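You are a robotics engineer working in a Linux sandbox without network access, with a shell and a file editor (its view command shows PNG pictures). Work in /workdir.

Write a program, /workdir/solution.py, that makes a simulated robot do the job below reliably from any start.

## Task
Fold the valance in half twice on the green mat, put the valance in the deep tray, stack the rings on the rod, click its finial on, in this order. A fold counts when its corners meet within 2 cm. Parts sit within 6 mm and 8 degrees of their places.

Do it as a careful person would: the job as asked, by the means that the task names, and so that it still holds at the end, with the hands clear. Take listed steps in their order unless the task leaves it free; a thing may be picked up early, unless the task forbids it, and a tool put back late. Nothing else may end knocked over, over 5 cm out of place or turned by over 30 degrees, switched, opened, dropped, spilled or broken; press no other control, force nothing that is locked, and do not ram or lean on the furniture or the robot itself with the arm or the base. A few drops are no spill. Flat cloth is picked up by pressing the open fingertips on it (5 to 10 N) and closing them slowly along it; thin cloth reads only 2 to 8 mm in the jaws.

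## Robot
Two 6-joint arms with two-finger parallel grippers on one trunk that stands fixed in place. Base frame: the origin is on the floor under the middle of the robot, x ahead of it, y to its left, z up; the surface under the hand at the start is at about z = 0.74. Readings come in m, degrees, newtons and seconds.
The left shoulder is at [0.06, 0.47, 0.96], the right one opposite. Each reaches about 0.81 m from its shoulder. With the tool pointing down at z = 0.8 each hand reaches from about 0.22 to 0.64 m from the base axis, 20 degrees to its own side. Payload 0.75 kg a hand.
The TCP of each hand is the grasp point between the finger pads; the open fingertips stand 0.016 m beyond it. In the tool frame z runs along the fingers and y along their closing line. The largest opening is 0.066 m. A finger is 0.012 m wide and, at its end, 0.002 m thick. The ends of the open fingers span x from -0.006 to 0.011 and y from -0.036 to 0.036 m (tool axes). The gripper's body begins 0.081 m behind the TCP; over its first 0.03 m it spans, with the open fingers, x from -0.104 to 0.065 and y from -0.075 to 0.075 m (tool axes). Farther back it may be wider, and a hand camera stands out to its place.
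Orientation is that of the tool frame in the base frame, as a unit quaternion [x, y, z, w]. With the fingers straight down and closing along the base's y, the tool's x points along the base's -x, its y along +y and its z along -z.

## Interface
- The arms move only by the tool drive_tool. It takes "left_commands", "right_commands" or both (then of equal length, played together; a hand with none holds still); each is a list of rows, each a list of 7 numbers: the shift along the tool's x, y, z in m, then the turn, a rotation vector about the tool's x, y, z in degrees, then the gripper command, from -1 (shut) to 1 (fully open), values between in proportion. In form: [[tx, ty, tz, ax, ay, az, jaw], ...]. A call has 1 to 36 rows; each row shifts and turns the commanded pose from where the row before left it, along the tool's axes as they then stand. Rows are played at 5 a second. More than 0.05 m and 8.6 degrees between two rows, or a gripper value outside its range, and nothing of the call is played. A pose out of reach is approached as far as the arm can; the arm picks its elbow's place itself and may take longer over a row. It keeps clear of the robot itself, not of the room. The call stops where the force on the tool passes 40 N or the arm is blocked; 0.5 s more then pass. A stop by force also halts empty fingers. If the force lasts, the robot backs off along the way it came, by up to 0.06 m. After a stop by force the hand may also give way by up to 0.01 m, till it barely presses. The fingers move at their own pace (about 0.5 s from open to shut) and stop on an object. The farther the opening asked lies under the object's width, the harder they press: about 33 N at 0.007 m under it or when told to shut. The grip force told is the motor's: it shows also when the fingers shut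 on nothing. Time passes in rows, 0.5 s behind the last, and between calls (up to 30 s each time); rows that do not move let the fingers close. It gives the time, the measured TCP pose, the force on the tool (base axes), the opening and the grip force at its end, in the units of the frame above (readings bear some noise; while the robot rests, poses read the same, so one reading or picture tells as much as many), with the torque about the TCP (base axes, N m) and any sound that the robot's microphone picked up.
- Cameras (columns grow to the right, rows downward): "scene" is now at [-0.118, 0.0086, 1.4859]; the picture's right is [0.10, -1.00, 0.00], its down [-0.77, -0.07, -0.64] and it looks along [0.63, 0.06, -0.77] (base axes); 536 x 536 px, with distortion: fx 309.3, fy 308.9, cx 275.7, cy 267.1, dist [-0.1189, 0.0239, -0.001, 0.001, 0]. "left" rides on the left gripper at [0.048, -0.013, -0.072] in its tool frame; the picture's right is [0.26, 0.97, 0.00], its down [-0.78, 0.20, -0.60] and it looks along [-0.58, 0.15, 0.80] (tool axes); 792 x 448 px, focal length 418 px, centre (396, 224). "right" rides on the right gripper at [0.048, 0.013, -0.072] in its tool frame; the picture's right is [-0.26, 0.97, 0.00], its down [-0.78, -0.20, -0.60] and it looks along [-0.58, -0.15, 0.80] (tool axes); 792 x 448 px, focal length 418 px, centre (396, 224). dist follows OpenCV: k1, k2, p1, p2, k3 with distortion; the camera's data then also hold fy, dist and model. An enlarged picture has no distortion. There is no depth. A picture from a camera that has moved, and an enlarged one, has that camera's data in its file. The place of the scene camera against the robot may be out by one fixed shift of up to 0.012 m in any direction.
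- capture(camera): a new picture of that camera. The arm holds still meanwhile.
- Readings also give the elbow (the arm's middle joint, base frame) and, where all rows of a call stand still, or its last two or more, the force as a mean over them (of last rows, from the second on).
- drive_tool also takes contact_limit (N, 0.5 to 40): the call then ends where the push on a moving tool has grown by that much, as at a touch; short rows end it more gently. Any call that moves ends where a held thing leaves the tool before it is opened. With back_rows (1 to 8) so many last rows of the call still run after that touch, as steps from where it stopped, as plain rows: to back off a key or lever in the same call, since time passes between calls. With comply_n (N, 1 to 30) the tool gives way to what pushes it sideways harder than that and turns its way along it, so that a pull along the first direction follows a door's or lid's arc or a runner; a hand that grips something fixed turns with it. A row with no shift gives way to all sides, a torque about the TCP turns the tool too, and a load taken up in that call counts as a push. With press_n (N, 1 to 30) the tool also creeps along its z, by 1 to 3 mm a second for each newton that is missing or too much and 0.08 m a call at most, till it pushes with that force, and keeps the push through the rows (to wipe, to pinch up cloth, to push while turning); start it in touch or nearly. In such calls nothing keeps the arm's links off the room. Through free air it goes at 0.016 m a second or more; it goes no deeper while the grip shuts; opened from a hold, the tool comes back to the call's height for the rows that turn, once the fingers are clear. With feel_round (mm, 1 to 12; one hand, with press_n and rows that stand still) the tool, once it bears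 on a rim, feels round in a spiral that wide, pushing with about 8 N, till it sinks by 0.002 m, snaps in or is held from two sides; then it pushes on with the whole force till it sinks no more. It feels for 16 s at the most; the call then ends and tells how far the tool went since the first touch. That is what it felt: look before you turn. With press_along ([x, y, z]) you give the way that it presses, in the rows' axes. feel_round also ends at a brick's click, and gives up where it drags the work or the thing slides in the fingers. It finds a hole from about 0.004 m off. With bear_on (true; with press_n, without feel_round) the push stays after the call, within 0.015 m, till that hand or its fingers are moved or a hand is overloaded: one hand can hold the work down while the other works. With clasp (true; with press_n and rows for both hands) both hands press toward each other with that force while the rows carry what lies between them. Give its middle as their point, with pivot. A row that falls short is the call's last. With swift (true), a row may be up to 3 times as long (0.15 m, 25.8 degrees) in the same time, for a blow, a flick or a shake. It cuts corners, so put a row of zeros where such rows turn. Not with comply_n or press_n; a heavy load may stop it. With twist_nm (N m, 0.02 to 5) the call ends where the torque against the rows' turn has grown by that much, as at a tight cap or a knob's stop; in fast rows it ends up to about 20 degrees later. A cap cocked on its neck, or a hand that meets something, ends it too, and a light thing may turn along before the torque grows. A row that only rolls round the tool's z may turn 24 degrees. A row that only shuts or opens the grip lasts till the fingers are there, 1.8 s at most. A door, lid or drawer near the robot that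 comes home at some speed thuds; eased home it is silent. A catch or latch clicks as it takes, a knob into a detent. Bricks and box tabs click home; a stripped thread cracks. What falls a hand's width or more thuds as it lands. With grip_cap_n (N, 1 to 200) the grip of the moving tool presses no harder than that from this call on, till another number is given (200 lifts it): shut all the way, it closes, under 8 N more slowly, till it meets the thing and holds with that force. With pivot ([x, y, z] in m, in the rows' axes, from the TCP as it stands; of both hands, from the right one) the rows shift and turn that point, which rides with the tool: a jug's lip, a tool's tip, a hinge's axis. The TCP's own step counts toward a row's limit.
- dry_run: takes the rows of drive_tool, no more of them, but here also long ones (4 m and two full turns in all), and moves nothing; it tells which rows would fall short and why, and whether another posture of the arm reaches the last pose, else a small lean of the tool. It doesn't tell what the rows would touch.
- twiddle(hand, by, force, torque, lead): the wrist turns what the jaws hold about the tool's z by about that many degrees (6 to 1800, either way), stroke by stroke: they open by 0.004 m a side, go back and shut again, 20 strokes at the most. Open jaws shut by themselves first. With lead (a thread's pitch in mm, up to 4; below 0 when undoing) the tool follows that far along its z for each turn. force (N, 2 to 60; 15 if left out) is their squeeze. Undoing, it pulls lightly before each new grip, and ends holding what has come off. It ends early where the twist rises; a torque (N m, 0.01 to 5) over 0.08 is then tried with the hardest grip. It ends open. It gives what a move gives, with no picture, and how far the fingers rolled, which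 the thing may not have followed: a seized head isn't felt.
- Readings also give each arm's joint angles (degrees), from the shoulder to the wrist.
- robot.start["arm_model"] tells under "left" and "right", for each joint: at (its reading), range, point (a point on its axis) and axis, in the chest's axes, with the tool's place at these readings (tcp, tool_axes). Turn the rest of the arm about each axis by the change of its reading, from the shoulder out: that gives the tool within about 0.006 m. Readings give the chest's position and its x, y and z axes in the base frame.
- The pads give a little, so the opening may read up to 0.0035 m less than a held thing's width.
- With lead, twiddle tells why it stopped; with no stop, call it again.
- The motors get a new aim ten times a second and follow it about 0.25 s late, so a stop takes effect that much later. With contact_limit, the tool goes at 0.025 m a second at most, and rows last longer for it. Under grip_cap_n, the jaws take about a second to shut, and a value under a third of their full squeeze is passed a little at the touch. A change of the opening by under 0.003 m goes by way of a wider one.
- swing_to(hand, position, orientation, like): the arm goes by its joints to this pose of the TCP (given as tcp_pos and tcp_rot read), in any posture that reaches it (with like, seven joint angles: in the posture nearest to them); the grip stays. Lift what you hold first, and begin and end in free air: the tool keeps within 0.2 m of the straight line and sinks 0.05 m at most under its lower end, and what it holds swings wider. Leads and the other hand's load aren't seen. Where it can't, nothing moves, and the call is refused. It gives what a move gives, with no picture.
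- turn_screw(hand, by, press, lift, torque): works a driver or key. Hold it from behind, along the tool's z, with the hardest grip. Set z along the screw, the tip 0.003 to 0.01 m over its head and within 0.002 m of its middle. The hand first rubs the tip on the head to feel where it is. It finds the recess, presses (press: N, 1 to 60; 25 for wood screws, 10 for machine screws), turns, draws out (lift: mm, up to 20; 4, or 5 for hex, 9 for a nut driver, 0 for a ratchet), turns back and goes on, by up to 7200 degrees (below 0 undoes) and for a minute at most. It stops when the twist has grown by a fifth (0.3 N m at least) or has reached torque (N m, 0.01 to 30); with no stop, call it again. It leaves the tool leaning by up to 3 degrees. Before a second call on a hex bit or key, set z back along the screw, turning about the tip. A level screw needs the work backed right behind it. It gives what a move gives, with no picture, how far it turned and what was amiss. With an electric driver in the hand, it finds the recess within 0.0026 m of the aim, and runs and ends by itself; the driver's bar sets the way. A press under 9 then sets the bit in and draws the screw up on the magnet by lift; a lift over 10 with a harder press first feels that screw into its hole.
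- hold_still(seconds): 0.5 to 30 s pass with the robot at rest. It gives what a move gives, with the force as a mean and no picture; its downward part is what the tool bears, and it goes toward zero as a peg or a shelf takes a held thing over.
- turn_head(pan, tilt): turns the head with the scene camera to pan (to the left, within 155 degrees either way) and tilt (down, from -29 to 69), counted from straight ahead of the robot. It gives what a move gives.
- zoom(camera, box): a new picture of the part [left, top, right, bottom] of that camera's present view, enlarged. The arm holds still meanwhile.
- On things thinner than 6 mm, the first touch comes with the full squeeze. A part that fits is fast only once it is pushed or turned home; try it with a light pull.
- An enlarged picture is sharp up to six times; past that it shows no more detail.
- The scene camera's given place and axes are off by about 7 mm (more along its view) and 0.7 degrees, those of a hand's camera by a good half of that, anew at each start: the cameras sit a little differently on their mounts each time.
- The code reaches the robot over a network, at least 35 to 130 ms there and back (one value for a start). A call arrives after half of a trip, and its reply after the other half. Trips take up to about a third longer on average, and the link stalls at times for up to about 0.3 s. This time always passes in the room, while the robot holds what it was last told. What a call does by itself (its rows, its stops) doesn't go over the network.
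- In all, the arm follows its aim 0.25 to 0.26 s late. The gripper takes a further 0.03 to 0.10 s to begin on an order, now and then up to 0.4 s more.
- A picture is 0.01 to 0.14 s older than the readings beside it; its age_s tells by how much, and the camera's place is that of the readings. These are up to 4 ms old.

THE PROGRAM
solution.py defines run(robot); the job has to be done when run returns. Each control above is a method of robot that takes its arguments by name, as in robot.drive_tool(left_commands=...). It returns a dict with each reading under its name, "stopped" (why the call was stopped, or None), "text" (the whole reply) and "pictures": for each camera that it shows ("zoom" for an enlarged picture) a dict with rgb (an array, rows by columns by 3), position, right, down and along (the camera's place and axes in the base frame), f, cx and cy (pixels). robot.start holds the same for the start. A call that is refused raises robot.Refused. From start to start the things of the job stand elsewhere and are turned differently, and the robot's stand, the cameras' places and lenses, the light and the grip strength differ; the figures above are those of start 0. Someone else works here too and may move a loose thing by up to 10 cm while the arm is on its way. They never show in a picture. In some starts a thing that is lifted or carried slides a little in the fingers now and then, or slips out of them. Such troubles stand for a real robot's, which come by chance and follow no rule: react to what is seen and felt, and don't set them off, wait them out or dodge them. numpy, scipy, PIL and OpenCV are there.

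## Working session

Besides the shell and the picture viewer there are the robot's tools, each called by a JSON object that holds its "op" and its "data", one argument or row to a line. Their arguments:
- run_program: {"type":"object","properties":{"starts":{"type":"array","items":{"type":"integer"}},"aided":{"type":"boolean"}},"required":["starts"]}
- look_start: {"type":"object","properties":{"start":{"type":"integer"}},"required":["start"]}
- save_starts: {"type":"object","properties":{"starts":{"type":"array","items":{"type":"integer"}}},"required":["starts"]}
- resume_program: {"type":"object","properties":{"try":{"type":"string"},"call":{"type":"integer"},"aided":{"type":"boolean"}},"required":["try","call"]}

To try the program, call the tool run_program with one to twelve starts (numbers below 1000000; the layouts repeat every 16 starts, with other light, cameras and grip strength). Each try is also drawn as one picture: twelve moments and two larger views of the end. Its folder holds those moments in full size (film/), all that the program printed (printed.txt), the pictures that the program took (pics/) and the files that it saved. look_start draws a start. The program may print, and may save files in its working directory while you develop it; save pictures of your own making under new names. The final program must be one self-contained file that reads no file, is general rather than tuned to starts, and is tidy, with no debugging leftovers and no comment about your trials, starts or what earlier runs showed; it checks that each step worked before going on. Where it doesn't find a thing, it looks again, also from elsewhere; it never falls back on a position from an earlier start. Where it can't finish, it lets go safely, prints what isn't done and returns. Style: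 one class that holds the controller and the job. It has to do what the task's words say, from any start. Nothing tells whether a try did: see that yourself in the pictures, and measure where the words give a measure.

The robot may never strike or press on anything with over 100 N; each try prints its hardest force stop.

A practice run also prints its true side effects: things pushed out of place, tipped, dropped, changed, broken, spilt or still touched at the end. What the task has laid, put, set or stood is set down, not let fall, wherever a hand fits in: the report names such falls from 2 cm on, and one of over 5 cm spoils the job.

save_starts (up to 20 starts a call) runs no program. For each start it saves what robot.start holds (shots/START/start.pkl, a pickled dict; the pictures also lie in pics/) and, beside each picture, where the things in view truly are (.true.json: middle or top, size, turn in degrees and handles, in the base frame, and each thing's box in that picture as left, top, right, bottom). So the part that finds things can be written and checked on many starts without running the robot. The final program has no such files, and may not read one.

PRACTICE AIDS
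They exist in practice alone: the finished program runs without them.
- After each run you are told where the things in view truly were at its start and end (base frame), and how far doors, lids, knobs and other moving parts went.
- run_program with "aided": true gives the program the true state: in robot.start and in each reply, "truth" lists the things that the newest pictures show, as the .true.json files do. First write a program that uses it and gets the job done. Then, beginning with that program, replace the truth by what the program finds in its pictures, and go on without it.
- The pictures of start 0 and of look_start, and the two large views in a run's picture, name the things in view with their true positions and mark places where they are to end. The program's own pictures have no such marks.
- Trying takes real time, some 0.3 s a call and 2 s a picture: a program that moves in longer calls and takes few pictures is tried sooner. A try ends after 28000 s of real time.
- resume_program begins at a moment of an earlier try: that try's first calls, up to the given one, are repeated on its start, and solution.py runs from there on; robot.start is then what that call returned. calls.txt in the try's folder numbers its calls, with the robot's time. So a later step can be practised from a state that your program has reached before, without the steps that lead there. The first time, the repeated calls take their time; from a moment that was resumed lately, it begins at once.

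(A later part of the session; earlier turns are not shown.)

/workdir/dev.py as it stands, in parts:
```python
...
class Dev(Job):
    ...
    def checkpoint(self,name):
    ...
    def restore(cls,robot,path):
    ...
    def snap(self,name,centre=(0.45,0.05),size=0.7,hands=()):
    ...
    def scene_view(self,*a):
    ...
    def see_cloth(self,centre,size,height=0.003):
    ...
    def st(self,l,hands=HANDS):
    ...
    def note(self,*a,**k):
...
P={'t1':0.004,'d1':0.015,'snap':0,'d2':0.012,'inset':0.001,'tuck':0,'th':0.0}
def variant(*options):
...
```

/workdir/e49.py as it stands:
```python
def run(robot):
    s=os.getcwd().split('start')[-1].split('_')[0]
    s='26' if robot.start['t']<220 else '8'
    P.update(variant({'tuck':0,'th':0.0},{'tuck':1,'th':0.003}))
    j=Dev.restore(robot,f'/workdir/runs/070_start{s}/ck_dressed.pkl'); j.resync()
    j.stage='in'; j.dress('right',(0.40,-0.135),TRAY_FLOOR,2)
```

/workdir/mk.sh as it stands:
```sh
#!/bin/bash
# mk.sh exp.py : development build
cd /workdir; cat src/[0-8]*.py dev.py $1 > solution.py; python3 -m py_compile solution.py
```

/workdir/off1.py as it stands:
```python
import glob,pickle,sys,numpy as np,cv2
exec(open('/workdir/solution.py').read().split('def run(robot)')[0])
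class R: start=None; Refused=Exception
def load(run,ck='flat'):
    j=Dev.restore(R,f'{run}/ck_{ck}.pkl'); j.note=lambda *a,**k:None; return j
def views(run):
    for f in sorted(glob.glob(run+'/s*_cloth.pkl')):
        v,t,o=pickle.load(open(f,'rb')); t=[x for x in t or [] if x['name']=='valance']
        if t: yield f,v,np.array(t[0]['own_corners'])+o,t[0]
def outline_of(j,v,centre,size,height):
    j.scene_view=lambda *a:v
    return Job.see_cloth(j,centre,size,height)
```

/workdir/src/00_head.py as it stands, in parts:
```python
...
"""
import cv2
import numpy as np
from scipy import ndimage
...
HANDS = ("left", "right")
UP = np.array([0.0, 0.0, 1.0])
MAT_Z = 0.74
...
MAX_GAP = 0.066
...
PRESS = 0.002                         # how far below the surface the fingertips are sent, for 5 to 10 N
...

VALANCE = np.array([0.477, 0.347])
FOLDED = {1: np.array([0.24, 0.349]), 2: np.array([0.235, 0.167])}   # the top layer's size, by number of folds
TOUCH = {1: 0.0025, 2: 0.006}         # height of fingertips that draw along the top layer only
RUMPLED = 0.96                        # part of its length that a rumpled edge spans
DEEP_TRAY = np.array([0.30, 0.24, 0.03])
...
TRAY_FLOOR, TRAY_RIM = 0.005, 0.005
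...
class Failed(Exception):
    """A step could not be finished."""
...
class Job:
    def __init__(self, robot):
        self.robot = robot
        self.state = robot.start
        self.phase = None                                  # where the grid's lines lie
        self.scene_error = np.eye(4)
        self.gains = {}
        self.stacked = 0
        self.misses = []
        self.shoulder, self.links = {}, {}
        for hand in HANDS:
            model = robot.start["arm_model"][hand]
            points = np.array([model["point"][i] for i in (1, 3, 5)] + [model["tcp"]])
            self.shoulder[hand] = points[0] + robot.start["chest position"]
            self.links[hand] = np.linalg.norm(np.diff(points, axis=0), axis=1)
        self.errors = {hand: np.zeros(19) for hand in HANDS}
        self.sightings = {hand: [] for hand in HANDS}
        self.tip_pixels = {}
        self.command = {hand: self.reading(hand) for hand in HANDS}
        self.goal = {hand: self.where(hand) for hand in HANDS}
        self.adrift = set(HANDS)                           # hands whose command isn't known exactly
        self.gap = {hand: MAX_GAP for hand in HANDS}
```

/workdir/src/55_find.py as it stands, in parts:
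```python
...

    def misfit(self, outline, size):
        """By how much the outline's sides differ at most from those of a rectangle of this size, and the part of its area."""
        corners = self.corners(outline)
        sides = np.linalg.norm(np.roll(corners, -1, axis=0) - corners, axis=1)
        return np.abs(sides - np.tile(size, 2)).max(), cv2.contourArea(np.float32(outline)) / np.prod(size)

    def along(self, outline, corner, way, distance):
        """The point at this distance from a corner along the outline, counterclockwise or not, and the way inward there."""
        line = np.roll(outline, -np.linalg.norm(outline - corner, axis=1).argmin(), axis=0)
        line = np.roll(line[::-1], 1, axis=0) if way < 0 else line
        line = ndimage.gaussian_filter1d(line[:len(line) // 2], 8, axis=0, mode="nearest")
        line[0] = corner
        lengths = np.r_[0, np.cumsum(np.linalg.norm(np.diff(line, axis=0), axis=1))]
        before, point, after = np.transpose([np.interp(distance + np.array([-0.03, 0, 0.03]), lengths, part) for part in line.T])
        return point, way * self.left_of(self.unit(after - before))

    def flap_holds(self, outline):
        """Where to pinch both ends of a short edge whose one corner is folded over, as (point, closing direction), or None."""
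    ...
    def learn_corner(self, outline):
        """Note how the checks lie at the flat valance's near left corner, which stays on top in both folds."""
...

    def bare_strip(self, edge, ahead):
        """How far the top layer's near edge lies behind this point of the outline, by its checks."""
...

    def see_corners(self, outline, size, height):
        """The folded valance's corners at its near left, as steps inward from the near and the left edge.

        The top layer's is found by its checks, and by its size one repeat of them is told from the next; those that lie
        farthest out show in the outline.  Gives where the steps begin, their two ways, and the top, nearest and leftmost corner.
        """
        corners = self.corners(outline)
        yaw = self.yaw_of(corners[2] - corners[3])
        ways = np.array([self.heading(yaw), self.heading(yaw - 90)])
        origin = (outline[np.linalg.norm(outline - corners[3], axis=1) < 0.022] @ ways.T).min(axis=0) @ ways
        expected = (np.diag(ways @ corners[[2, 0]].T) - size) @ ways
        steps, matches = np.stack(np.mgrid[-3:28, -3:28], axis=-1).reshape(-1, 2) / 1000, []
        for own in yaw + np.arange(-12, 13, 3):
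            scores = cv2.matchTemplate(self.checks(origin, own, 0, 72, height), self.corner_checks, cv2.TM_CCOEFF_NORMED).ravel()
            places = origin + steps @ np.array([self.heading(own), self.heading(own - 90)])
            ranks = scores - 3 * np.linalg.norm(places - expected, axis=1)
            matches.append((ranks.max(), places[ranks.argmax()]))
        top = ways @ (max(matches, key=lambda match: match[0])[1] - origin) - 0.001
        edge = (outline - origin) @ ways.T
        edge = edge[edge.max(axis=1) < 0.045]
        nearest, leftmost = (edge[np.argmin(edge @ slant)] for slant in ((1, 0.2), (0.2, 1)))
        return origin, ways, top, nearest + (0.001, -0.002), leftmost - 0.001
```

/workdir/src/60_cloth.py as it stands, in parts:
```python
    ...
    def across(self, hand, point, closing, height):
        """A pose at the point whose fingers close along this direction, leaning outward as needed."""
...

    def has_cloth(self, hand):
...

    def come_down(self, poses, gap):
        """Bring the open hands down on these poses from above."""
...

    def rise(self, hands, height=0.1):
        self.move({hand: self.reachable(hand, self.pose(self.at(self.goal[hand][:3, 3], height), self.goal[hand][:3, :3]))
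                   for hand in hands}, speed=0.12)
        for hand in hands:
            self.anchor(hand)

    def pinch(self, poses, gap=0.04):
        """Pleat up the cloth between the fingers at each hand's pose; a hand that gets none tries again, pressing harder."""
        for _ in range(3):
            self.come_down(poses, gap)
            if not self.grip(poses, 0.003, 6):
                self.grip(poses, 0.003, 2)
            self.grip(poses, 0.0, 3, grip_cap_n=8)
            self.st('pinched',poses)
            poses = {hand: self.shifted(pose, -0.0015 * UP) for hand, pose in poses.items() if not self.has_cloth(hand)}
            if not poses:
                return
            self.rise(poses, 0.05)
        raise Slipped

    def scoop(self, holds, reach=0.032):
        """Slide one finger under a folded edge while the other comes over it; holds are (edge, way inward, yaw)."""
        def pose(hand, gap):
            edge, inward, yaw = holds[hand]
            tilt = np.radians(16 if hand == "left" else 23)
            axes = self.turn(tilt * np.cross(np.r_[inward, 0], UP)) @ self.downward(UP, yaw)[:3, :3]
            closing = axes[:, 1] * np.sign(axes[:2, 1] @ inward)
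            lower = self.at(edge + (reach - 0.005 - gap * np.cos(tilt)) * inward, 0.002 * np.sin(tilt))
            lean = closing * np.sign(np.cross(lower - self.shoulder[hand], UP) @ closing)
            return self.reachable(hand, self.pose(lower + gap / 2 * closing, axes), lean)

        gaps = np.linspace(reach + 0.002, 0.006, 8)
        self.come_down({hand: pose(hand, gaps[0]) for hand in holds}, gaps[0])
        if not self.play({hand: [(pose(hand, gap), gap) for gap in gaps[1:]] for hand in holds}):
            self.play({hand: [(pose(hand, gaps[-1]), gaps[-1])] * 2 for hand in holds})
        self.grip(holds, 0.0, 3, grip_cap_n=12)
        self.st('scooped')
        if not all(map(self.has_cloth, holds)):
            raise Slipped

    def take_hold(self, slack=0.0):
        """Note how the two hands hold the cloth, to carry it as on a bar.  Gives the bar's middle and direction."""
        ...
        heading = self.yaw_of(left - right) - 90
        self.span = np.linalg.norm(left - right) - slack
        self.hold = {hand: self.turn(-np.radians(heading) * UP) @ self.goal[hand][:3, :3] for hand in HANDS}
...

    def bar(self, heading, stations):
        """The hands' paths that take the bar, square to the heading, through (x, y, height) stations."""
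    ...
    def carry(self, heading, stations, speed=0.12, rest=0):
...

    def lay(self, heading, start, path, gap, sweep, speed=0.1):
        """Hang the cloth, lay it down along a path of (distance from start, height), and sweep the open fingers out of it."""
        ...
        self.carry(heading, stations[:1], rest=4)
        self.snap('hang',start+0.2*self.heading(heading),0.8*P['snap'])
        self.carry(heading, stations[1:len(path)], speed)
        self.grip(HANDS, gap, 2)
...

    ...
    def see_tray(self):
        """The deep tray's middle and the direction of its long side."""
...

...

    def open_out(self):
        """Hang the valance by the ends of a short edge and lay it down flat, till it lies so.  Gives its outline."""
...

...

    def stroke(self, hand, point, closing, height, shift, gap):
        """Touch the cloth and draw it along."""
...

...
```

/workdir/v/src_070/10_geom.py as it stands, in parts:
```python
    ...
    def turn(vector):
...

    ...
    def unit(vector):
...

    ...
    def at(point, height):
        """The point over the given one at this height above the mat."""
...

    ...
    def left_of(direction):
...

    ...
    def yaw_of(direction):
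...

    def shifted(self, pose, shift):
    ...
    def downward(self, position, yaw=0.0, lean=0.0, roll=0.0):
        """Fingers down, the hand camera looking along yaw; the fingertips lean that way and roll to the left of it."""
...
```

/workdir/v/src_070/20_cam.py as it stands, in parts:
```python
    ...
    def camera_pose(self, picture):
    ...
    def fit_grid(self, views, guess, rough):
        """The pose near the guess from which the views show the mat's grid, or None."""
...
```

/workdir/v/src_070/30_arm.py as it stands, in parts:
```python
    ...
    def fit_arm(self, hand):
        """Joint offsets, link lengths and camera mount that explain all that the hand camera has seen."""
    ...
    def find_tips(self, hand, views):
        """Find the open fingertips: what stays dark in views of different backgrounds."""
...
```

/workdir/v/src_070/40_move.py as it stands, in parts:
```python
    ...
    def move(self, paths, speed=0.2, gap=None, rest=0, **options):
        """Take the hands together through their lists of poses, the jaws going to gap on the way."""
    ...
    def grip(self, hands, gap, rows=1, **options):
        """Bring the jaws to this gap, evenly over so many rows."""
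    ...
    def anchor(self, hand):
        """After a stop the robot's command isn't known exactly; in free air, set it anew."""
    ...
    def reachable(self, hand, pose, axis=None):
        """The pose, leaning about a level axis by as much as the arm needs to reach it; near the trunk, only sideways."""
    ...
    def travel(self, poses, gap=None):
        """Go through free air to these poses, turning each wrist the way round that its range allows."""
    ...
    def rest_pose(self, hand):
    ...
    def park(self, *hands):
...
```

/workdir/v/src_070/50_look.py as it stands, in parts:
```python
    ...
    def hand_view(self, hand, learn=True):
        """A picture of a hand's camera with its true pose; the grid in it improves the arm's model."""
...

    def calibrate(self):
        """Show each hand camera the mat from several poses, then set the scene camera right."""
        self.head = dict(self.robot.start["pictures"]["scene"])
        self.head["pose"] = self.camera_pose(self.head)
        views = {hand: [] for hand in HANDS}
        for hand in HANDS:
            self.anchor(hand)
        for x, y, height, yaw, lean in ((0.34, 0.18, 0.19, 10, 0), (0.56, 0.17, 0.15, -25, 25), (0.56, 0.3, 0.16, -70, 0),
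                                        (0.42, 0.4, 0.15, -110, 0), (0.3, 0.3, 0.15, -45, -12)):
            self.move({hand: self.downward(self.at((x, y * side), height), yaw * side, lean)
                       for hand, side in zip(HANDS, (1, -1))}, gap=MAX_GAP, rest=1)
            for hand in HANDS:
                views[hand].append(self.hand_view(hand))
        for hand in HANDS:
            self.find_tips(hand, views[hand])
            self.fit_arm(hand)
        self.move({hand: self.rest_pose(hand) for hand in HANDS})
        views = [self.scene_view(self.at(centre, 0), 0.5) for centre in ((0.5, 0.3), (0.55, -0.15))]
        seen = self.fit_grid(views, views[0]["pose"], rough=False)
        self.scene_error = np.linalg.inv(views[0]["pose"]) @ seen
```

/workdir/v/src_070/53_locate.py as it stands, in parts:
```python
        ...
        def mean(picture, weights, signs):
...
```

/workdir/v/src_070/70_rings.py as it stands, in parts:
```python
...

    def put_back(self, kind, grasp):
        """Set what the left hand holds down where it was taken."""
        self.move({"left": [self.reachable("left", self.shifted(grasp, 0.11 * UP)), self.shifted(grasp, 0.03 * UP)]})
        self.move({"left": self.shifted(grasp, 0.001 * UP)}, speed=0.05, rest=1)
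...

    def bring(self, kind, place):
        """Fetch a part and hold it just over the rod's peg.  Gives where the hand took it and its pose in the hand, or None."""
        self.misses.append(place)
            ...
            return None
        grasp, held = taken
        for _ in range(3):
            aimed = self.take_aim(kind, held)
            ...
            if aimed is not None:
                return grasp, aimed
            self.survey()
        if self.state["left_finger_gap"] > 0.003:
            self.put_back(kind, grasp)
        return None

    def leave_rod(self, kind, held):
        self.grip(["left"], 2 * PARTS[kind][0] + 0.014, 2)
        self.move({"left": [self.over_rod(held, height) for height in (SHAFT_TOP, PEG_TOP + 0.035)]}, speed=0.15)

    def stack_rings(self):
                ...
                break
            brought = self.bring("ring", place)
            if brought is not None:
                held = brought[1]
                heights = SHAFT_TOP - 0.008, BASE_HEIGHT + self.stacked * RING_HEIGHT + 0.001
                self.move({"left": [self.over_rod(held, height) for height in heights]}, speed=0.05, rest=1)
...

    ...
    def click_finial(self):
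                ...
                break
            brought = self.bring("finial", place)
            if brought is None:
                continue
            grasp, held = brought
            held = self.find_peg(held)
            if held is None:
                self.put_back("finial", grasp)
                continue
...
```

```bash
cd /workdir; for r in runs/07[12]*; do echo $r; grep -v '^corners' $r/log.txt | cut -c1-200; tail -3 $r/printed.txt; done
```

```text
runs/071_start26
variant {'tuck': 0, 'th': 0.0}
TRUTH in [[273, -77, 6], [279, -69, 9], [282, -57, 6], [287, -70, 14]] top 0.762 open 0.27 gaps [10, 16, 22, 18, 13, 9]
top 2 [14.7 12.2] [ 1.  17.1] [10.7 -1. ] [15.7 20.5  6. ]
stroke #91 t=196 [('r', [293.0, -70.0, 7.0], 0.4, 0.0, 0.0)]
TRUTH in [[269, -82, 6], [275, -74, 8], [278, -62, 6], [283, -75, 13]] top 0.762 open 0.27 gaps [10, 16, 22, 17, 13, 9]
top 2 [14.7 12.2] [ 1.  16.5] [12.3 -1. ] [15.6 20.9  6. ]
stroke #98 t=206 [('r', [290.0, -75.0, 7.0], 1.2, 0.0, 0.1)]
TRUTH in [[267, -86, 6], [271, -79, 8], [274, -67, 6], [279, -80, 13]] top 0.762 open 0.26 gaps [8, 16, 20, 15, 13, 9]
top 2 [12.7 12.3] [ 1.3 15.6] [10.1 -1. ] [14.1 18.8  6. ]
stroke #105 t=217 [('r', [285.0, -79.0, 6.0], 1.7, 0.0, 0.1)]
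TRUTH in [[265, -90, 6], [270, -83, 8], [271, -72, 6], [276, -84, 13]] top 0.762 open 0.26 gaps [9, 15, 19, 14, 11, 8]
top 2 [10.7 11.4] [ 1.5 14.8] [ 7.6 -1. ] [13.4 17.   6. ]
stroke #112 t=227 [('r', [284.0, -81.0, 7.0], 0.0, 0.0, 0.0)]
TRUTH in [[264, -91, 6], [269, -83, 8], [269, -73, 6], [275, -85, 13]] top 0.762 open 0.26 gaps [10, 15, 19, 14, 10, 8]
top 2 [10.7 11.4] [-1.4 26.6] [ 6.9 -1. ] [20.3 28.8  6. ]
stroke #119 t=238 [('r', [284.0, -94.0, 6.0], 0.2, 0.0, 0.0)]
TRUTH in [[263, -97, 6], [267, -87, 8], [267, -76, 6], [273, -88, 13]] top 0.763 open 0.26 gaps [11, 15, 21, 15, 11, 8]
top 2 [ 8.7 12.5] [-1.5 30.9] [ 5.5 -1. ] [21.8 32.6  6. ]
stroke #126 t=249 [('r', [284.0, -100.0, 6.0], 0.8, 0.0, 0.0)]
TRUTH in [[262, -103, 6], [266, -89, 7], [266, -79, 6], [272, -92, 12]] top 0.763 open 0.26 gaps [15, 16, 24, 16, 10, 8]
top 2 [ 6.5 13.3] [-1.6 31. ] [ 4.8 -1. ] [20.4 32.6  6. ]
runs/072_start26
variant {'tuck': 1, 'th': 0.003}
TRUTH in [[273, -77, 6], [279, -69, 9], [282, -57, 6], [287, -70, 14]] top 0.762 open 0.27 gaps [10, 16, 22, 18, 13, 9]
top 2 [14.7 12.2] [ 1.  17.1] [10.7 -1. ] [15.7 20.5  6. ]
stroke #91 t=196 [('r', [303.0, -92.0, 9.0], 0.1, 12.0, 0.1)]
TRUTH in [[273, -77, 6], [276, -73, 8], [280, -61, 6], [282, -77, 13]] top 0.762 open 0.27 gaps [5, 18, 17, 11, 13, 9]
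top 2 [ 9.9 15.5] [ 1.5 13. ] [ 9.3 -1. ] [16.9 16.   6. ]
stroke #98 t=206 [('r', [300.0, -93.0, 9.0], 0.4, 12.0, 0.1)]
TRUTH in [[273, -77, 6], [276, -72, 7], [278, -62, 7], [280, -80, 13]] top 0.762 open 0.27 gaps [6, 19, 16, 10, 10, 11]
top 2 [ 6.9 15.6] [ 1.8 11.1] [ 8.4 -1. ] [17.2 13.8  6. ]
stroke #105 t=216 [('r', [308.0, -86.0, 10.0], -0.4, 11.8, 0.0)]
TRUTH in [[273, -77, 6], [276, -72, 8], [278, -62, 7], [281, -71, 12]] top 0.762 open 0.27 gaps [6, 11, 16, 12, 10, 6]
top 2 [9.6 9.5] [ 1. 13.] [ 8.8 -1. ] [11.2 16.   6. ]
stroke #112 t=227 [('r', [299.0, -89.0, 9.0], 0.2, 12.0, 0.0)]
TRUTH in [[272, -77, 6], [276, -73, 7], [278, -64, 7], [279, -76, 12]] top 0.762 open 0.27 gaps [6, 13, 14, 9, 9, 7]
top 2 [ 7.7 11.6] [ 1.1 11. ] [ 7.8 -1. ] [13.2 13.8  6. ]
```

```bash
cd /workdir; python3 - <<'E'
import pickle,glob,numpy as np
np.set_printoptions(precision=1,suppress=True,linewidth=200)
R=[]
for f in glob.glob('runs/0[4-7]*/ck_cal.pkl'):
    d=pickle.load(open(f,'rb')); off=(d['phase']-[0.002,0.0275]+0.025)%0.05-0.025
    row=list(off*1000)
    for h in('left','right'):
        S=d['sightings'][h]; r,_,m,s=S[0]
        row+=list(((r@m)[:2,3]-s[:2,3])*1000)
    row+=[len(d['sightings'][h]) for h in('left','right')]+[len(d['tip_pixels'])]
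    row+=list((d['head']['pose'][:3,:3]@d['scene_error'][:3,3])[:2]*1000)
    R.append(row)
R=np.unique(np.round(R,1),axis=0); print(len(R)); print(R.min(0)); print(R.max(0)); print(R.std(0))
E
python3 -m pyflakes --version; python3 -m pycodestyle --version; cat runs/070_start5/calls.txt | tail -2
```

```text
50
[ -7.2  -5.4   0.   -0.  -14.1 -10.4   5.    5.    2.  -13.5  -8.7]
[ 7.   7.1  0.  -0.  11.9 10.2  5.   5.   2.  15.6  9.4]
[3.9 3.  0.  0.  6.3 4.9 0.  0.  0.  8.7 5.3]
279 431.5 s drive_tool
280 431.6 s zoom
python3.13: No module named pyflakes
python3.13: No module named pycodestyle
```

```bash
cd /workdir; python3 - <<'E'
s=open('src/55_find.py').read()
old=s[s.index("        edge = (outline - origin) @ ways.T"):]
s=s.replace(old,'''        edge = (outline - origin) @ ways.T
        nearest, leftmost = self.edge_end(edge), self.edge_end(edge[:, ::-1])[::-1]
        return origin, ways, top, nearest + (0.001, -0.002), leftmost - 0.001

    @staticmethod
    def edge_end(points):
        """Where the edge ends that runs down the second axis toward the origin."""
        points = points[(points[:, 0] < 0.025) & (points[:, 1] < 0.06)]
        edge = points[points[:, 1] > 0.028]
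        slant = np.clip(np.polyfit(edge[:, 1], edge[:, 0], 1)[0], -0.2, 0.2) if len(edge) > 10 else 0
        return points[np.argmin(points @ (1, 0.2 - slant))]
''')
open('src/55_find.py','w').write(s)
E
./mk.sh e49.py; cat > t7.py <<'E'
from off1 import *
import re
E=[]; names=[]
for run in sorted(glob.glob('runs/07[0-2]_*')+glob.glob('runs/069_*')+glob.glob('runs/068_*')):
    src=run if os.path.exists(run+'/ck_flat.pkl') else ('runs/070_start' if run>'runs/070' else 'runs/068_start')+run.split('start')[-1]
    if not os.path.exists(src+'/ck_flat.pkl'): continue
    j=load(src)
    if not hasattr(j,'corner_checks'):
        for f,v,c,t in views(src):
            if t['lies_open']>0.85: o=outline_of(j,v,(0.5,j.lane),0.7,0.003); j.learn_corner(o)
    for f,v,c,t in views(run):
        if t['lies_open']>0.35: continue
        tray=c[:,1].mean()<0.1; floor=0.005*tray
        o=outline_of(j,v,c[:,:2].mean(0)+(0.12,-0.085),0.4,floor+0.003)
        origin,ways,D,A,C=j.see_corners(o,FOLDED[2],floor+0.008)
        rel=(c[:,:2]-origin)@ways.T; d=lambda a,b:np.linalg.norm(c[a]-c[b])
        tr=max(d(a,b) for a in range(4) for b in range(a))
        est=max(np.linalg.norm(A-C),np.hypot(np.linalg.norm(A-D),.006),np.hypot(np.linalg.norm(C-D),.004))
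        E.append((np.linalg.norm(A-C),d(0,2),est,tr,*(A-rel[0]),*(C-rel[2]),*(D-rel[3]))); names.append(f[5:])
E=np.array(E)*1000; m=E[:,1]>13; e=(E[:,0]-E[:,1])[m]; e2=E[:,2]-E[:,3]
print(m.sum(),'AC %.1f %.1f [%.1f %.1f]'%(e.mean(),e.std(),e.min(),e.max()),'all %.1f %.1f [%.1f %.1f]'%(e2.mean(),e2.std(),e2.min(),e2.max()),E[m,4:].mean(0),E[m,4:].std(0))
for i in np.r_[np.argsort(e2)[:5],np.argsort(e2)[-3:]]: print(names[i],E[i])
E
python3 t7.py
```

```text
68 AC 1.5 3.3 [-2.0 13.1] all 0.7 2.9 [-5.1 13.1] [-0.1  1.5 -0.2 -0.1 -0.2 -0.2] [0.7 3.4 0.9 0.7 0.7 0.8]
068_start0/s09_cloth.pkl [  3.1  12.   11.4  16.6   1.1 -10.    1.   -1.   -1.3  -0.2]
068_start10/s11_cloth.pkl [ 9.8  9.4 11.3 14.4 -0.  -0.   2.  -1.9 -0.4  0.9]
068_start10/s12_cloth.pkl [15.3 14.5 19.2 22.   0.7 -0.   2.7  0.1 -0.2 -0.1]
068_start15/s14_cloth.pkl [ 1.   6.8 14.3 16.8  0.2  0.7 -6.8  1.7  0.8 -1.7]
070_start5/s11_cloth.pkl [14.2 15.7 19.7 22.2 -0.  -0.5 -1.   0.5  0.8 -1.3]
071_start26/s18_cloth.pkl [34.6 24.3 34.6 24.3  3.2 11.   0.9 -0.3 -0.2  1. ]
071_start26/s17_cloth.pkl [33.6 21.4 33.6 21.4  1.9 13.  -0.1 -0.3 -0.3  0.3]
071_start26/s16_cloth.pkl [31.8 18.7 31.8 18.7 -0.1 13.6  0.6 -0.2 -0.3 -0.6]
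```

```bash
cd /workdir; python3 - <<'E'
s=open('src/60_cloth.py').read()
def sub(old,new,cnt=1):
    global s
    assert s.count(old)>=1,old
    s=s.replace(old,new)
def block(start,end,new):
    global s
    a=s.index(start); b=s.index(end) if end else len(s)
    s=s[:a]+new+s[b:]
block('    def pinch(','    def scoop(','''    def pinch(self, poses, gap=0.04):
        """Pleat up the cloth between the fingers at both hands' poses; a hand that gets none tries farther in and lower."""
        middle = np.mean([pose[:3, 3] for pose in poses.values()], axis=0)
        for _ in range(3):
            self.come_down(poses, gap)
            if not self.grip(poses, 0.003, 6):
                self.grip(poses, 0.003, 2)
            self.grip(poses, 0.0, 3, grip_cap_n=8)
            self.st('pinched',poses)
            poses = {hand: self.shifted(pose, 0.002 * self.unit(middle - pose[:3, 3]) - 0.001 * UP)
                     for hand, pose in poses.items() if not self.has_cloth(hand)}
            if not poses:
                return
            self.rise(poses, 0.05)
        raise Slipped

''')
sub("        self.snap('hang',start+0.2*self.heading(heading),0.8*P['snap'])\n","")
block('    def open_out(','    def stroke(','''    def open_out(self, outline):
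        """Hang the valance by the ends of a short edge and lay it down flat."""
        holds = self.flap_holds(outline)
        if holds is None:
            raise Failed("the valance shows no short edge to take it by")
        self.pinch({"left": self.across("left", *holds["left"], 0.002),
                    "right": self.across("right", *holds["right"], -PRESS)}, 0.036)
        self.rise(HANDS, 0.08)
        self.hold = {hand: self.downward(UP, yaw)[:3, :3] for hand, yaw in zip(HANDS, (-90, 90))}
        for heading, x, height, slack in ((-30, 0.4, 0.25, 0.085), (0, 0.3, 0.48, 0.072)):
            self.span = VALANCE[1] - slack
            self.carry(heading, [(x, self.lane, height)], 0.2)
        self.span = VALANCE[1] - 0.062
        path = [(-0.06, 0.5), (-0.04, 0.46), (0.055, 0.385), (0.275, 0.17), (0.385, 0.06), (0.42, 0.03)]
        self.lay(0, np.array([0.275, self.lane]), path, 0.024, [(0.425, 0.07), (0.33, 0.15)], 0.15)

    def fold_first(self, outline):
        """Lift the valance by the middles of its long edges, so that it hangs double, and lay it down so."""
        self.learn_corner(outline)
        corners = self.corners(outline)
        edges = {hand: self.along(outline, corners[index], way, VALANCE[0] / 2)
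                 for hand, index, way in (("left", 3, -1), ("right", 0, 1))}
        self.pinch({hand: self.across(hand, point + 0.016 * inward, self.left_of(inward), -PRESS)
                    for hand, (point, inward) in edges.items()})
        middle, _ = self.take_hold(0.004)
        for back, height in ((0.015, 0.1), (0.065, 0.27)):
            self.carry(0, [(middle[0] - back, self.lane, height)], 0.15)
        path = [(-0.025, 0.25), (-0.01, 0.225), (0.1, 0.14), (0.2, 0.045), (0.23, 0.012), (0.245, 0.008)]
        self.lay(0, np.array([self.near, self.lane]), path, 0.024, [(0.28, 0.02), (0.28, 0.1)], 0.12)

''')
sub('''    def take_hold(self, slack=0.0):''','''    def take_hold(self, stretch=0.0):''')
sub("np.linalg.norm(left - right) - slack","np.linalg.norm(left - right) + stretch")
block('    def stroke(',None,'''    def stroke(self, hand, point, closing, height, shift):
        """Touch the cloth with the fingertips and draw it along."""
        pose = self.across(hand, point, closing, height)
        self.come_down({hand: pose}, 0.012)
        self.move({hand: self.shifted(pose, np.r_[shift, 0])}, speed=0.02, rest=1)
        self.rise([hand])
        self.park(hand)

    def dress(self, hand, outline, floor, folds):
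        """Bring the corners together: a light touch draws the top layer along, a firmer one also the one under it.

        Gives the outline and how far the corners then lie apart.
        """
        touch, stalls, before = TOUCH[folds], 0, None
        for strokes_left in range(7, -1, -1):
            outline = self.see_cloth((outline.min(axis=0) + outline.max(axis=0)) / 2, FOLDED[folds].max() + 0.16, floor + 0.003)
            origin, ways, top, nearest, leftmost = self.see_corners(outline, FOLDED[folds], floor + TOUCH[folds] + 0.002)
            apart = np.hypot(np.linalg.norm([nearest - top, leftmost - top], axis=1), (0.003 * folds, 0.004)).max()
            notch = np.linalg.norm(nearest - leftmost)
            firm = folds == 2 and notch > max(0.0155, apart - 0.003)
            if folds == 1:
                excess = np.maximum(top - (0.011, 0.006), 0)
                shift, off, done = (0.6 * excess[1], 0) - excess, apart, np.linalg.norm(excess) < 0.0025
            elif firm:
                shift, off, done = (nearest - leftmost) * (1 - 0.01 / notch), notch, False
            else:
                shift, off, done = (nearest + leftmost) / 2 + 0.002 - top, apart, apart < 0.0145
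            if before is not None and before[0] == firm and before[1] - off < 0.001:
                stalls += 1
                touch += 0.001 if np.linalg.norm(origin + top @ ways - before[2]) > 0.004 and not firm else -0.0015
            self.note('top', folds, top * 1000, nearest * 1000, leftmost * 1000, np.array([apart, notch, touch]) * 1000, firm, stalls)
            if done or not strokes_left or stalls > (3 if off > 0.017 else 1):
                return outline, max(apart, notch)
            before = firm, off, origin + top @ ways
            shift = np.clip(1.2 * np.linalg.norm(shift) + 0.003, 0.007, 0.014) * self.unit(shift)
            inset = (0.02, 0.012) if firm else (0.027, 0.021)
            self.stroke(hand, origin + (top + inset) @ ways, ways[1], floor + touch - 0.003 * firm, shift @ ways)

    def fold_second(self, outline):
        """Lift the double valance by the middles of its crease and of its lower layer's free edge, and lay it to the left."""
        for strokes_left in (2, 1, 0):
            corners = self.corners(outline)
            near, far = (self.along(outline, corners[start], 1, np.linalg.norm(corners[start] - corners[end]) / 2)[0]
                         for start, end in ((3, 0), (1, 2)))
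            ahead = self.unit(far - near)
            bare = self.bare_strip(near, ahead)
            self.note('bare', bare)
            if bare > P['bare'] or not strokes_left:
                break
            self.stroke("right", near + 0.04 * ahead, self.left_of(ahead), TOUCH[1], (0.017 - bare) * ahead)
            outline = self.see_cloth((near + far) / 2, 0.5)
        near = near + 0.004 * self.left_of(ahead) + np.clip(bare - 0.011, 0.001, 0.006) * ahead
        self.pinch({"right": self.downward(self.at(near, -0.003), self.yaw_of(-ahead)),
                    "left": self.across("left", far - 0.018 * ahead, self.left_of(ahead), -PRESS)})
        middle, heading = self.take_hold(0.002)
        self.carry(heading, [(*middle, 0.08)])
        self.carry(-90, [(*middle, 0.2)])
        path = [(-0.018, 0.185), (-0.006, 0.16), (0.072, 0.1), (0.132, 0.045), (0.162, 0.014), (0.174, 0.012)]
        self.lay(-90, np.array([middle[0], self.lane + 0.163]), path, 0.028, [(0.204, 0.025), (0.204, 0.1)])

    def fold_valance(self):
        """Take the valance on from whatever state it is seen in, till it lies folded twice.  Gives its outline."""
        for _ in range(14):
            outline = self.see_cloth((0.5, self.lane), 0.7)
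            folds = self.count_folds(outline)
            self.stage={None:'open',0:'open',1:'f1',2:'f2'}[folds]; self.checkpoint(f'folds{folds}')
            if folds:
                outline, apart = self.dress("left", outline, 0, folds)
                self.checkpoint(f'dressed{folds}')
                if apart < MEET and folds == 2:
                    return outline
                folds = folds if apart < MEET else None
            try:
                {None: self.open_out, 0: self.fold_first, 1: self.fold_second}[folds](outline)
            except Slipped:
                self.note('SLIP')
                self.let_go()
        raise Failed("the valance would not lie folded")

    def slide_tray(self, place, yaw):
        """Slide the deep tray there by its left wall.  Gives its middle and direction before and after."""
        def wall(middle, direction, height):
            point = middle + (DEEP_TRAY[1] - TRAY_RIM) / 2 * self.left_of(self.heading(direction))
            return self.downward(self.at(point, height), direction, 10)

        tray, first = self.see_tray(), None
        for _ in range(4):
            self.travel({"right": self.reachable("right", wall(*tray, 0.1))}, 0.02)
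            held = self.move({"right": [wall(*tray, height) for height in (0.05, 0.019)]}, speed=0.08)
            if held:
                self.grip(["right"], 0.0, 3, grip_cap_n=200)
                held = abs(self.state["right_finger_gap"] - TRAY_RIM) < 0.0025
            self.st('wall',['right'])
            if held:
                self.move({"right": wall(place, yaw, 0.019)}, speed=0.1, rest=2)
            self.grip(["right"], 0.018, 2)
            self.rise(["right"])
            self.park("right")
            taken, tray = tray, self.see_tray()
            if held and first is None:
                first = taken[0] + tray[0] - place, taken[1]
            self.note('tray',taken[0]*1000,taken[1],tray[0]*1000,tray[1])
            if first is not None and np.linalg.norm(tray[0] - place) < 0.012 and abs(tray[1] - yaw) < 4:
                return first, tray
        raise Failed("the deep tray could not be slid")

    def drag_in(self, outline, tray):
        """Take the folded valance by its crease and drag it low over the tray's wall, which keeps the layers together."""
        (x, y), yaw = tray
        corners = self.corners(outline)
        inward = self.left_of(self.unit(corners[1] - corners[0]))
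        length = np.linalg.norm(corners[1] - corners[0])
        self.scoop({hand: (self.along(outline, corners[0], 1, distance)[0], inward, self.yaw_of(way * self.left_of(inward)))
                    for hand, distance, way in (("left", 0.022, 1), ("right", length - 0.026, -1))})
        middle, heading = self.take_hold()
        self.hold = {hand: self.downward(UP, own)[:3, :3] for hand, own in zip(HANDS, (90, -90))}
        self.carry(heading, [(*middle, 0.045)], 0.08)
        path = (0.12, 0.055), (0.06, 0.055), (0.0, 0.05), (-0.045, 0.035), (-0.068, 0.019)
        self.carry(87 + yaw, [(x + 0.008, y + side, height) for side, height in path], 0.08)
        self.grip(HANDS, 0.024, 2)
        self.move(self.bar(87 + yaw, [(x + 0.008, y - 0.076, height) for height in (0.04, 0.1)]), speed=0.1)
        self.park(*HANDS)

    def lies_in(self, outline, tray):
        offsets = (outline - tray[0]) @ self.turn(np.radians(tray[1]) * UP)[:2, :2]
        return (np.abs(offsets) < DEEP_TRAY[:2] / 2).all()

    def put_in_tray(self):
        """Draw the tray up to the folded valance, put that in, and slide the tray back."""
        outline = self.see_cloth((0.4, self.lane + 0.08), 0.5)
        corners = self.corners(outline)
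        self.tray_home, tray = self.slide_tray((corners[0] + corners[1]) / 2 + (0.01, -0.039 - DEEP_TRAY[1] / 2), 0)
        self.stage='in'
        for _ in range(3):
            try:
                self.drag_in(outline, tray)
            except Slipped:
                self.note('SLIP')
                self.let_go()
            self.checkpoint('dragged')
            outline = self.see_cloth(tray[0], 0.4, TRAY_FLOOR + 0.003)
            if self.lies_in(outline, tray) or self.count_folds(outline) != 2:
                break
        if not self.lies_in(outline, tray) or self.count_folds(outline) != 2:
            raise Failed("the valance does not lie folded in the tray")
        apart = self.dress("right", outline, TRAY_FLOOR, 2)[1]
        self.return_tray()
        if apart > MEET:
            print(f"Not done: the corners of the valance lie {100 * apart:.1f} cm apart in the tray.")

    def return_tray(self):
        home, self.tray_home = self.tray_home, None
        if home is not None:
            self.slide_tray(*home)
''')
open('src/60_cloth.py','w').write(s)

s=open('src/55_find.py').read()
block('    def misfit(','    def along(','''    def count_folds(self, outline):
        """How often the valance is folded, by the sides and the area of its outline; None if it lies in disorder."""
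        corners = self.corners(outline)
        sides = np.linalg.norm(np.roll(corners, -1, axis=0) - corners, axis=1)
        for folds, (size, slack) in enumerate(((VALANCE, 0.075), (FOLDED[1] + 0.005, 0.025), (FOLDED[2] + 0.006, 0.025))):
            if np.abs(sides - np.tile(size, 2)).max() < slack and cv2.contourArea(np.float32(outline)) > 0.85 * size.prod():
                return folds
        return None

''')
open('src/55_find.py','w').write(s)

s=open('src/00_head.py').read()
sub("RUMPLED =","MEET = 0.02                           # corners this close have met\nRUMPLED =")
sub("        self.misses = []\n","        self.misses = []                                   # places where a part has been tried for\n        self.carried = None                                # the part in the left hand, and where it was taken\n        self.tray_home = None                              # where the deep tray belongs, while it is drawn up\n")
open('src/00_head.py','w').write(s)

s=open('src/70_rings.py').read()
sub('''    def put_back(self, kind, grasp):
        """Set what the left hand holds down where it was taken."""
''','''    def put_back(self):
        """Set what the left hand holds down where it was taken."""
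        (kind, grasp), self.carried = self.carried, None
        if self.state["left_finger_gap"] < 0.003:
            return
''')
sub('''Gives where the hand took it and its pose in the hand, or None."""''','''Gives its pose in the hand, or None."""''')
sub('''        grasp, held = taken
        for _ in range(3):''','''        self.carried, held = (kind, taken[0]), taken[1]
        for _ in range(3):''')
sub("return grasp, aimed","return aimed")
sub('''        if self.state["left_finger_gap"] > 0.003:
            self.put_back(kind, grasp)
''','''        self.put_back()
''')
sub('''    def leave_rod(self, kind, held):
''','''    def leave_rod(self, kind, held):
        self.carried = None
''')
sub('''            brought = self.bring("ring", place)
            if brought is not None:
                held = brought[1]
''','''            held = self.bring("ring", place)
            if held is not None:
''')
sub('''            brought = self.bring("finial", place)
            if brought is None:
                continue
            grasp, held = brought
''','''            held = self.bring("finial", place)
            if held is None:
                continue
''')
sub('''self.put_back("finial", grasp)''','self.put_back()')
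open('src/70_rings.py','w').write(s)

open('src/80_job.py','w').write('''
    # ------------------------------------------------------------------ the job

    def let_go(self):
        """Set down what the hands hold, open them and take them clear."""
        if self.carried is not None:
            self.put_back()
        lowered = {}
        for hand in HANDS:
            x, y, height = self.goal[hand][:3, 3] - MAT_Z * UP
            if self.gap[hand] == 0 and self.has_cloth(hand) and height > 0.06:
                pose = self.pose(self.at((min(x + height, 0.6), y), 0.04), self.goal[hand][:3, :3])
                lowered[hand] = self.reachable(hand, pose)
        if lowered:
            self.move(lowered, speed=0.12)
        self.grip([hand for hand in HANDS if self.gap[hand] < 0.028] or HANDS, 0.028, 2)
        self.rise(HANDS, 0.15)
        self.park(*HANDS)

    def run(self):
        steps = [("fold the valance twice", (self.calibrate, self.choose_lane, self.fold_valance)),
                 ("put the valance in the deep tray", (self.put_in_tray,)),
                 ("stack the rings on the rod", (self.stack_rings,)),
                 ("click the finial on", (self.click_finial,))]
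        try:
            while steps:
                for action in steps[0][1]:
                    action()
                    self.checkpoint(action.__name__)
                steps.pop(0)
            self.note('DONE')
        except (Failed, self.robot.Refused) as error:
            print(f"Not done: {', '.join(name for name, _ in steps)} ({error}).")
            self.note('FAILED',error)
            for tidy_up in (self.let_go, self.return_tray):
                with contextlib.suppress(Failed, self.robot.Refused):
                    tidy_up()
''')
s=open('src/00_head.py').read()
sub("import cv2\n","import contextlib\n\nimport cv2\n")
open('src/00_head.py','w').write(s)

s=open('src/60_cloth.py').read()
block('    def rise(','    def pinch(','''    def rise(self, hands, height=0.1):
        """Take the hands straight up, to this height at least."""
        lifts = {hand: max(MAT_Z + height - self.goal[hand][2, 3], 0) * UP for hand in hands}
        self.move({hand: self.reachable(hand, self.shifted(self.goal[hand], lift)) for hand, lift in lifts.items()}, speed=0.12)
        for hand in hands:
            self.anchor(hand)

''')
open('src/60_cloth.py','w').write(s)

s=open('src/50_look.py').read()
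block('    def calibrate(',None,'''    def calibrate(self):
        """Show each hand camera the mat from several poses, then set the scene camera right."""
        self.head = dict(self.robot.start["pictures"]["scene"])
        self.head["pose"] = self.camera_pose(self.head)
        views = {hand: [] for hand in HANDS}
        for hand in HANDS:
            self.anchor(hand)
        for x, y, height, yaw, lean in SIGHTS:
            self.move({hand: self.downward(self.at((x, y * side), height), yaw * side, lean)
                       for hand, side in zip(HANDS, (1, -1))}, gap=MAX_GAP, rest=1)
            for hand in HANDS:
                views[hand].append(self.hand_view(hand))
            if min(map(len, self.sightings.values())) >= 5:
                break
        if min(map(len, self.sightings.values())) < 2:
            raise Failed("the hand cameras do not show the mat's grid")
        for hand in HANDS:
            self.find_tips(hand, views[hand])
            self.fit_arm(hand)
        self.move({hand: self.rest_pose(hand) for hand in HANDS})
        views = []
        for centre, size in (((0.5, 0.3), 0.5), ((0.55, -0.15), 0.5), ((0.35, 0.2), 0.35), ((0.7, 0.1), 0.35), ((0.3, -0.1), 0.35)):
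            views.append(self.scene_view(self.at(centre, 0), size))
            seen = self.fit_grid(views, views[0]["pose"], rough=False) if len(views) > 1 else None
            if seen is not None:
                self.scene_error = np.linalg.inv(views[0]["pose"]) @ seen
                return
        raise Failed("the scene camera does not show the mat's grid")

''')
open('src/50_look.py','w').write(s)
s=open('src/00_head.py').read()
sub("\nVALANCE =",'''SIGHTS = ((0.34, 0.18, 0.19, 10, 0), (0.56, 0.17, 0.15, -25, 25), (0.56, 0.3, 0.16, -70, 0),   # x, y, height, yaw and lean
          (0.42, 0.4, 0.15, -110, 0), (0.3, 0.3, 0.15, -45, -12), (0.45, 0.25, 0.15, -20, 10),  # from which to see the grid
          (0.6, 0.35, 0.15, -30, 20), (0.36, 0.2, 0.15, -60, 0))

VALANCE =''')
open('src/00_head.py','w').write(s)
E
sed -i "s/^P={.*/P={'bare':0.0105}/" dev.py
cat > e50.py <<'E'
def run(robot):
    P.update(variant({'bare':0.0},{'bare':0.0115}))
    j=Dev.restore(robot,f'/workdir/runs/070_start2/ck_even.pkl'); j.carried=j.tray_home=None
    j.fold_valance(); j.put_in_tray()
E
./mk.sh e50.py; echo -n 0 > v/variant.txt
```

```text
(no output)
```

{"op": "resume_program", "data": {
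  "try": "070_start2",
  "call": 57,
  "aided": true
}}

```text
start 2: the program ran to its end; ended at 279 s after 96 calls; force stops 0; side effects: none; picture: runs/073_start2/film.png
truly, at the start (base frame, m): valance middle [0.434, 0.012, 0.746], its own corners [[0.379, -0.011, 0.742], [0.331, -0.234, 0.745], [0.425, 0.038, 0.754], [0.553, 0.255, 0.742]], 60% lying open; green mat top [0.612, 0.019, 0.74], turned -90.0 degrees; order tray top [0.403, -0.368, 0.745], turned -88.0 degrees; curtain ring rod middle [0.515, 0.31, 0.785], turned -90.0 degrees; curtain ring middle [0.314, 0.296, 0.75], turned 159.0 degrees; curtain ring middle [0.361, 0.484, 0.745], turned -103.0 degrees; curtain ring middle [0.489, 0.515, 0.745], turned -98.0 degrees; curtain ring middle [0.4, 0.371, 0.75], turned 6.0 degrees; curtain ring middle [0.564, 0.398, 0.745], turned 35.0 degrees; ball finial middle [0.256, 0.357, 0.76], turned 80.0 degrees; curtain ring tray middle [0.333, 0.324, 0.744], turned -88.0 degrees; deep tray middle [0.403, -0.368, 0.755], turned -88.0 degrees
truly, at the end (base frame, m): valance middle [0.417, -0.377, 0.749], its own corners [[0.299, -0.293, 0.746], [0.308, -0.293, 0.748], [0.305, -0.285, 0.75], [0.3, -0.299, 0.753]], 26% lying open; green mat top [0.612, 0.019, 0.74], turned -90.0 degrees; order tray top [0.409, -0.375, 0.745], turned -89.0 degrees; curtain ring rod middle [0.515, 0.31, 0.785], turned -90.0 degrees; curtain ring middle [0.314, 0.296, 0.75], turned 159.0 degrees; curtain ring middle [0.361, 0.484, 0.745], turned -103.0 degrees; curtain ring middle [0.489, 0.515, 0.745], turned -98.0 degrees; curtain ring middle [0.4, 0.371, 0.75], turned 6.0 degrees; curtain ring middle [0.564, 0.398, 0.745], turned 35.0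 degrees; ball finial middle [0.256, 0.357, 0.76], turned 80.0 degrees; curtain ring tray middle [0.333, 0.324, 0.744], turned -88.0 degrees; deep tray middle [0.409, -0.375, 0.755], turned -89.0 degrees; bobbin case middle [0.35, -0.62, 0.747], turned -90.0 degrees; hem guide middle [0.275, -0.664, 0.748], turned -90.0 degrees; bobbin cover middle [0.445, -0.625, 0.758], turned -90.0 degrees; wound bobbin middle [0.35, -0.69, 0.746], turned -90.0 degrees
```

{"op": "resume_program", "data": {
  "try": "070_start2",
  "call": 57,
  "aided": true
}}

```text
start 2: the program crashed; ended at 225 s after 79 calls; force stops 0; side effects: none; picture: runs/074_start2/film.png
truly, at the start (base frame, m): valance middle [0.434, 0.012, 0.746], its own corners [[0.379, -0.011, 0.742], [0.331, -0.234, 0.745], [0.425, 0.038, 0.754], [0.553, 0.255, 0.742]], 60% lying open; green mat top [0.612, 0.019, 0.74], turned -90.0 degrees; order tray top [0.403, -0.368, 0.745], turned -88.0 degrees; curtain ring rod middle [0.515, 0.31, 0.785], turned -90.0 degrees; curtain ring middle [0.314, 0.296, 0.75], turned 159.0 degrees; curtain ring middle [0.361, 0.484, 0.745], turned -103.0 degrees; curtain ring middle [0.489, 0.515, 0.745], turned -98.0 degrees; curtain ring middle [0.4, 0.371, 0.75], turned 6.0 degrees; curtain ring middle [0.564, 0.398, 0.745], turned 35.0 degrees; ball finial middle [0.256, 0.357, 0.76], turned 80.0 degrees; curtain ring tray middle [0.333, 0.324, 0.744], turned -88.0 degrees; deep tray middle [0.403, -0.368, 0.755], turned -88.0 degrees
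truly, at the end (base frame, m): valance middle [0.392, 0.093, 0.747], its own corners [[0.291, 0.181, 0.741], [0.276, 0.17, 0.743], [0.278, 0.174, 0.744], [0.273, 0.166, 0.748]], 25% lying open; green mat top [0.612, 0.019, 0.74], turned -90.0 degrees; order tray top [0.403, -0.368, 0.745], turned -88.0 degrees; curtain ring rod middle [0.515, 0.31, 0.785], turned -90.0 degrees; curtain ring middle [0.314, 0.296, 0.75], turned 159.0 degrees; curtain ring middle [0.361, 0.484, 0.745], turned -103.0 degrees; curtain ring middle [0.489, 0.515, 0.745], turned -98.0 degrees; curtain ring middle [0.4, 0.371, 0.75], turned 6.0 degrees; curtain ring middle [0.564, 0.398, 0.745], turned 35.0 degrees; ball finial middle [0.256, 0.357, 0.76], turned 80.0 degrees; curtain ring tray middle [0.333, 0.324, 0.744], turned -88.0 degrees; deep tray middle [0.403, -0.368, 0.755], turned -88.0 degrees; bobbin case middle [0.35, -0.62, 0.747], turned -90.0 degrees; hem guide middle [0.275, -0.664, 0.748], turned -90.0 degrees; bobbin cover middle [0.445, -0.625, 0.758], turned -90.0 degrees; wound bobbin middle [0.35, -0.69, 0.746], turned -90.0 degrees
Traceback (most recent call last):
  File "solution.py", line 1530, in run
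    j.fold_valance(); j.put_in_tray()
    ~~~~~~~~~~~~~~^^
  File "solution.py", line 1021, in fold_valance
    {None: self.open_out, 0: self.fold_first, 1: self.fold_second}[folds](outline)
    ~~~~~~~~~~~~~~~~~~~~~~~~~~~~~~~~~~~~~~~~~~~~~~~~~~~~~~~~~~~~~~~~~~~~~^^^^^^^^^
  File "solution.py", line 922, in open_out
    raise Failed("the valance shows no short edge to take it by")
<run_path>.Failed: the valance shows no short edge to take it by
```

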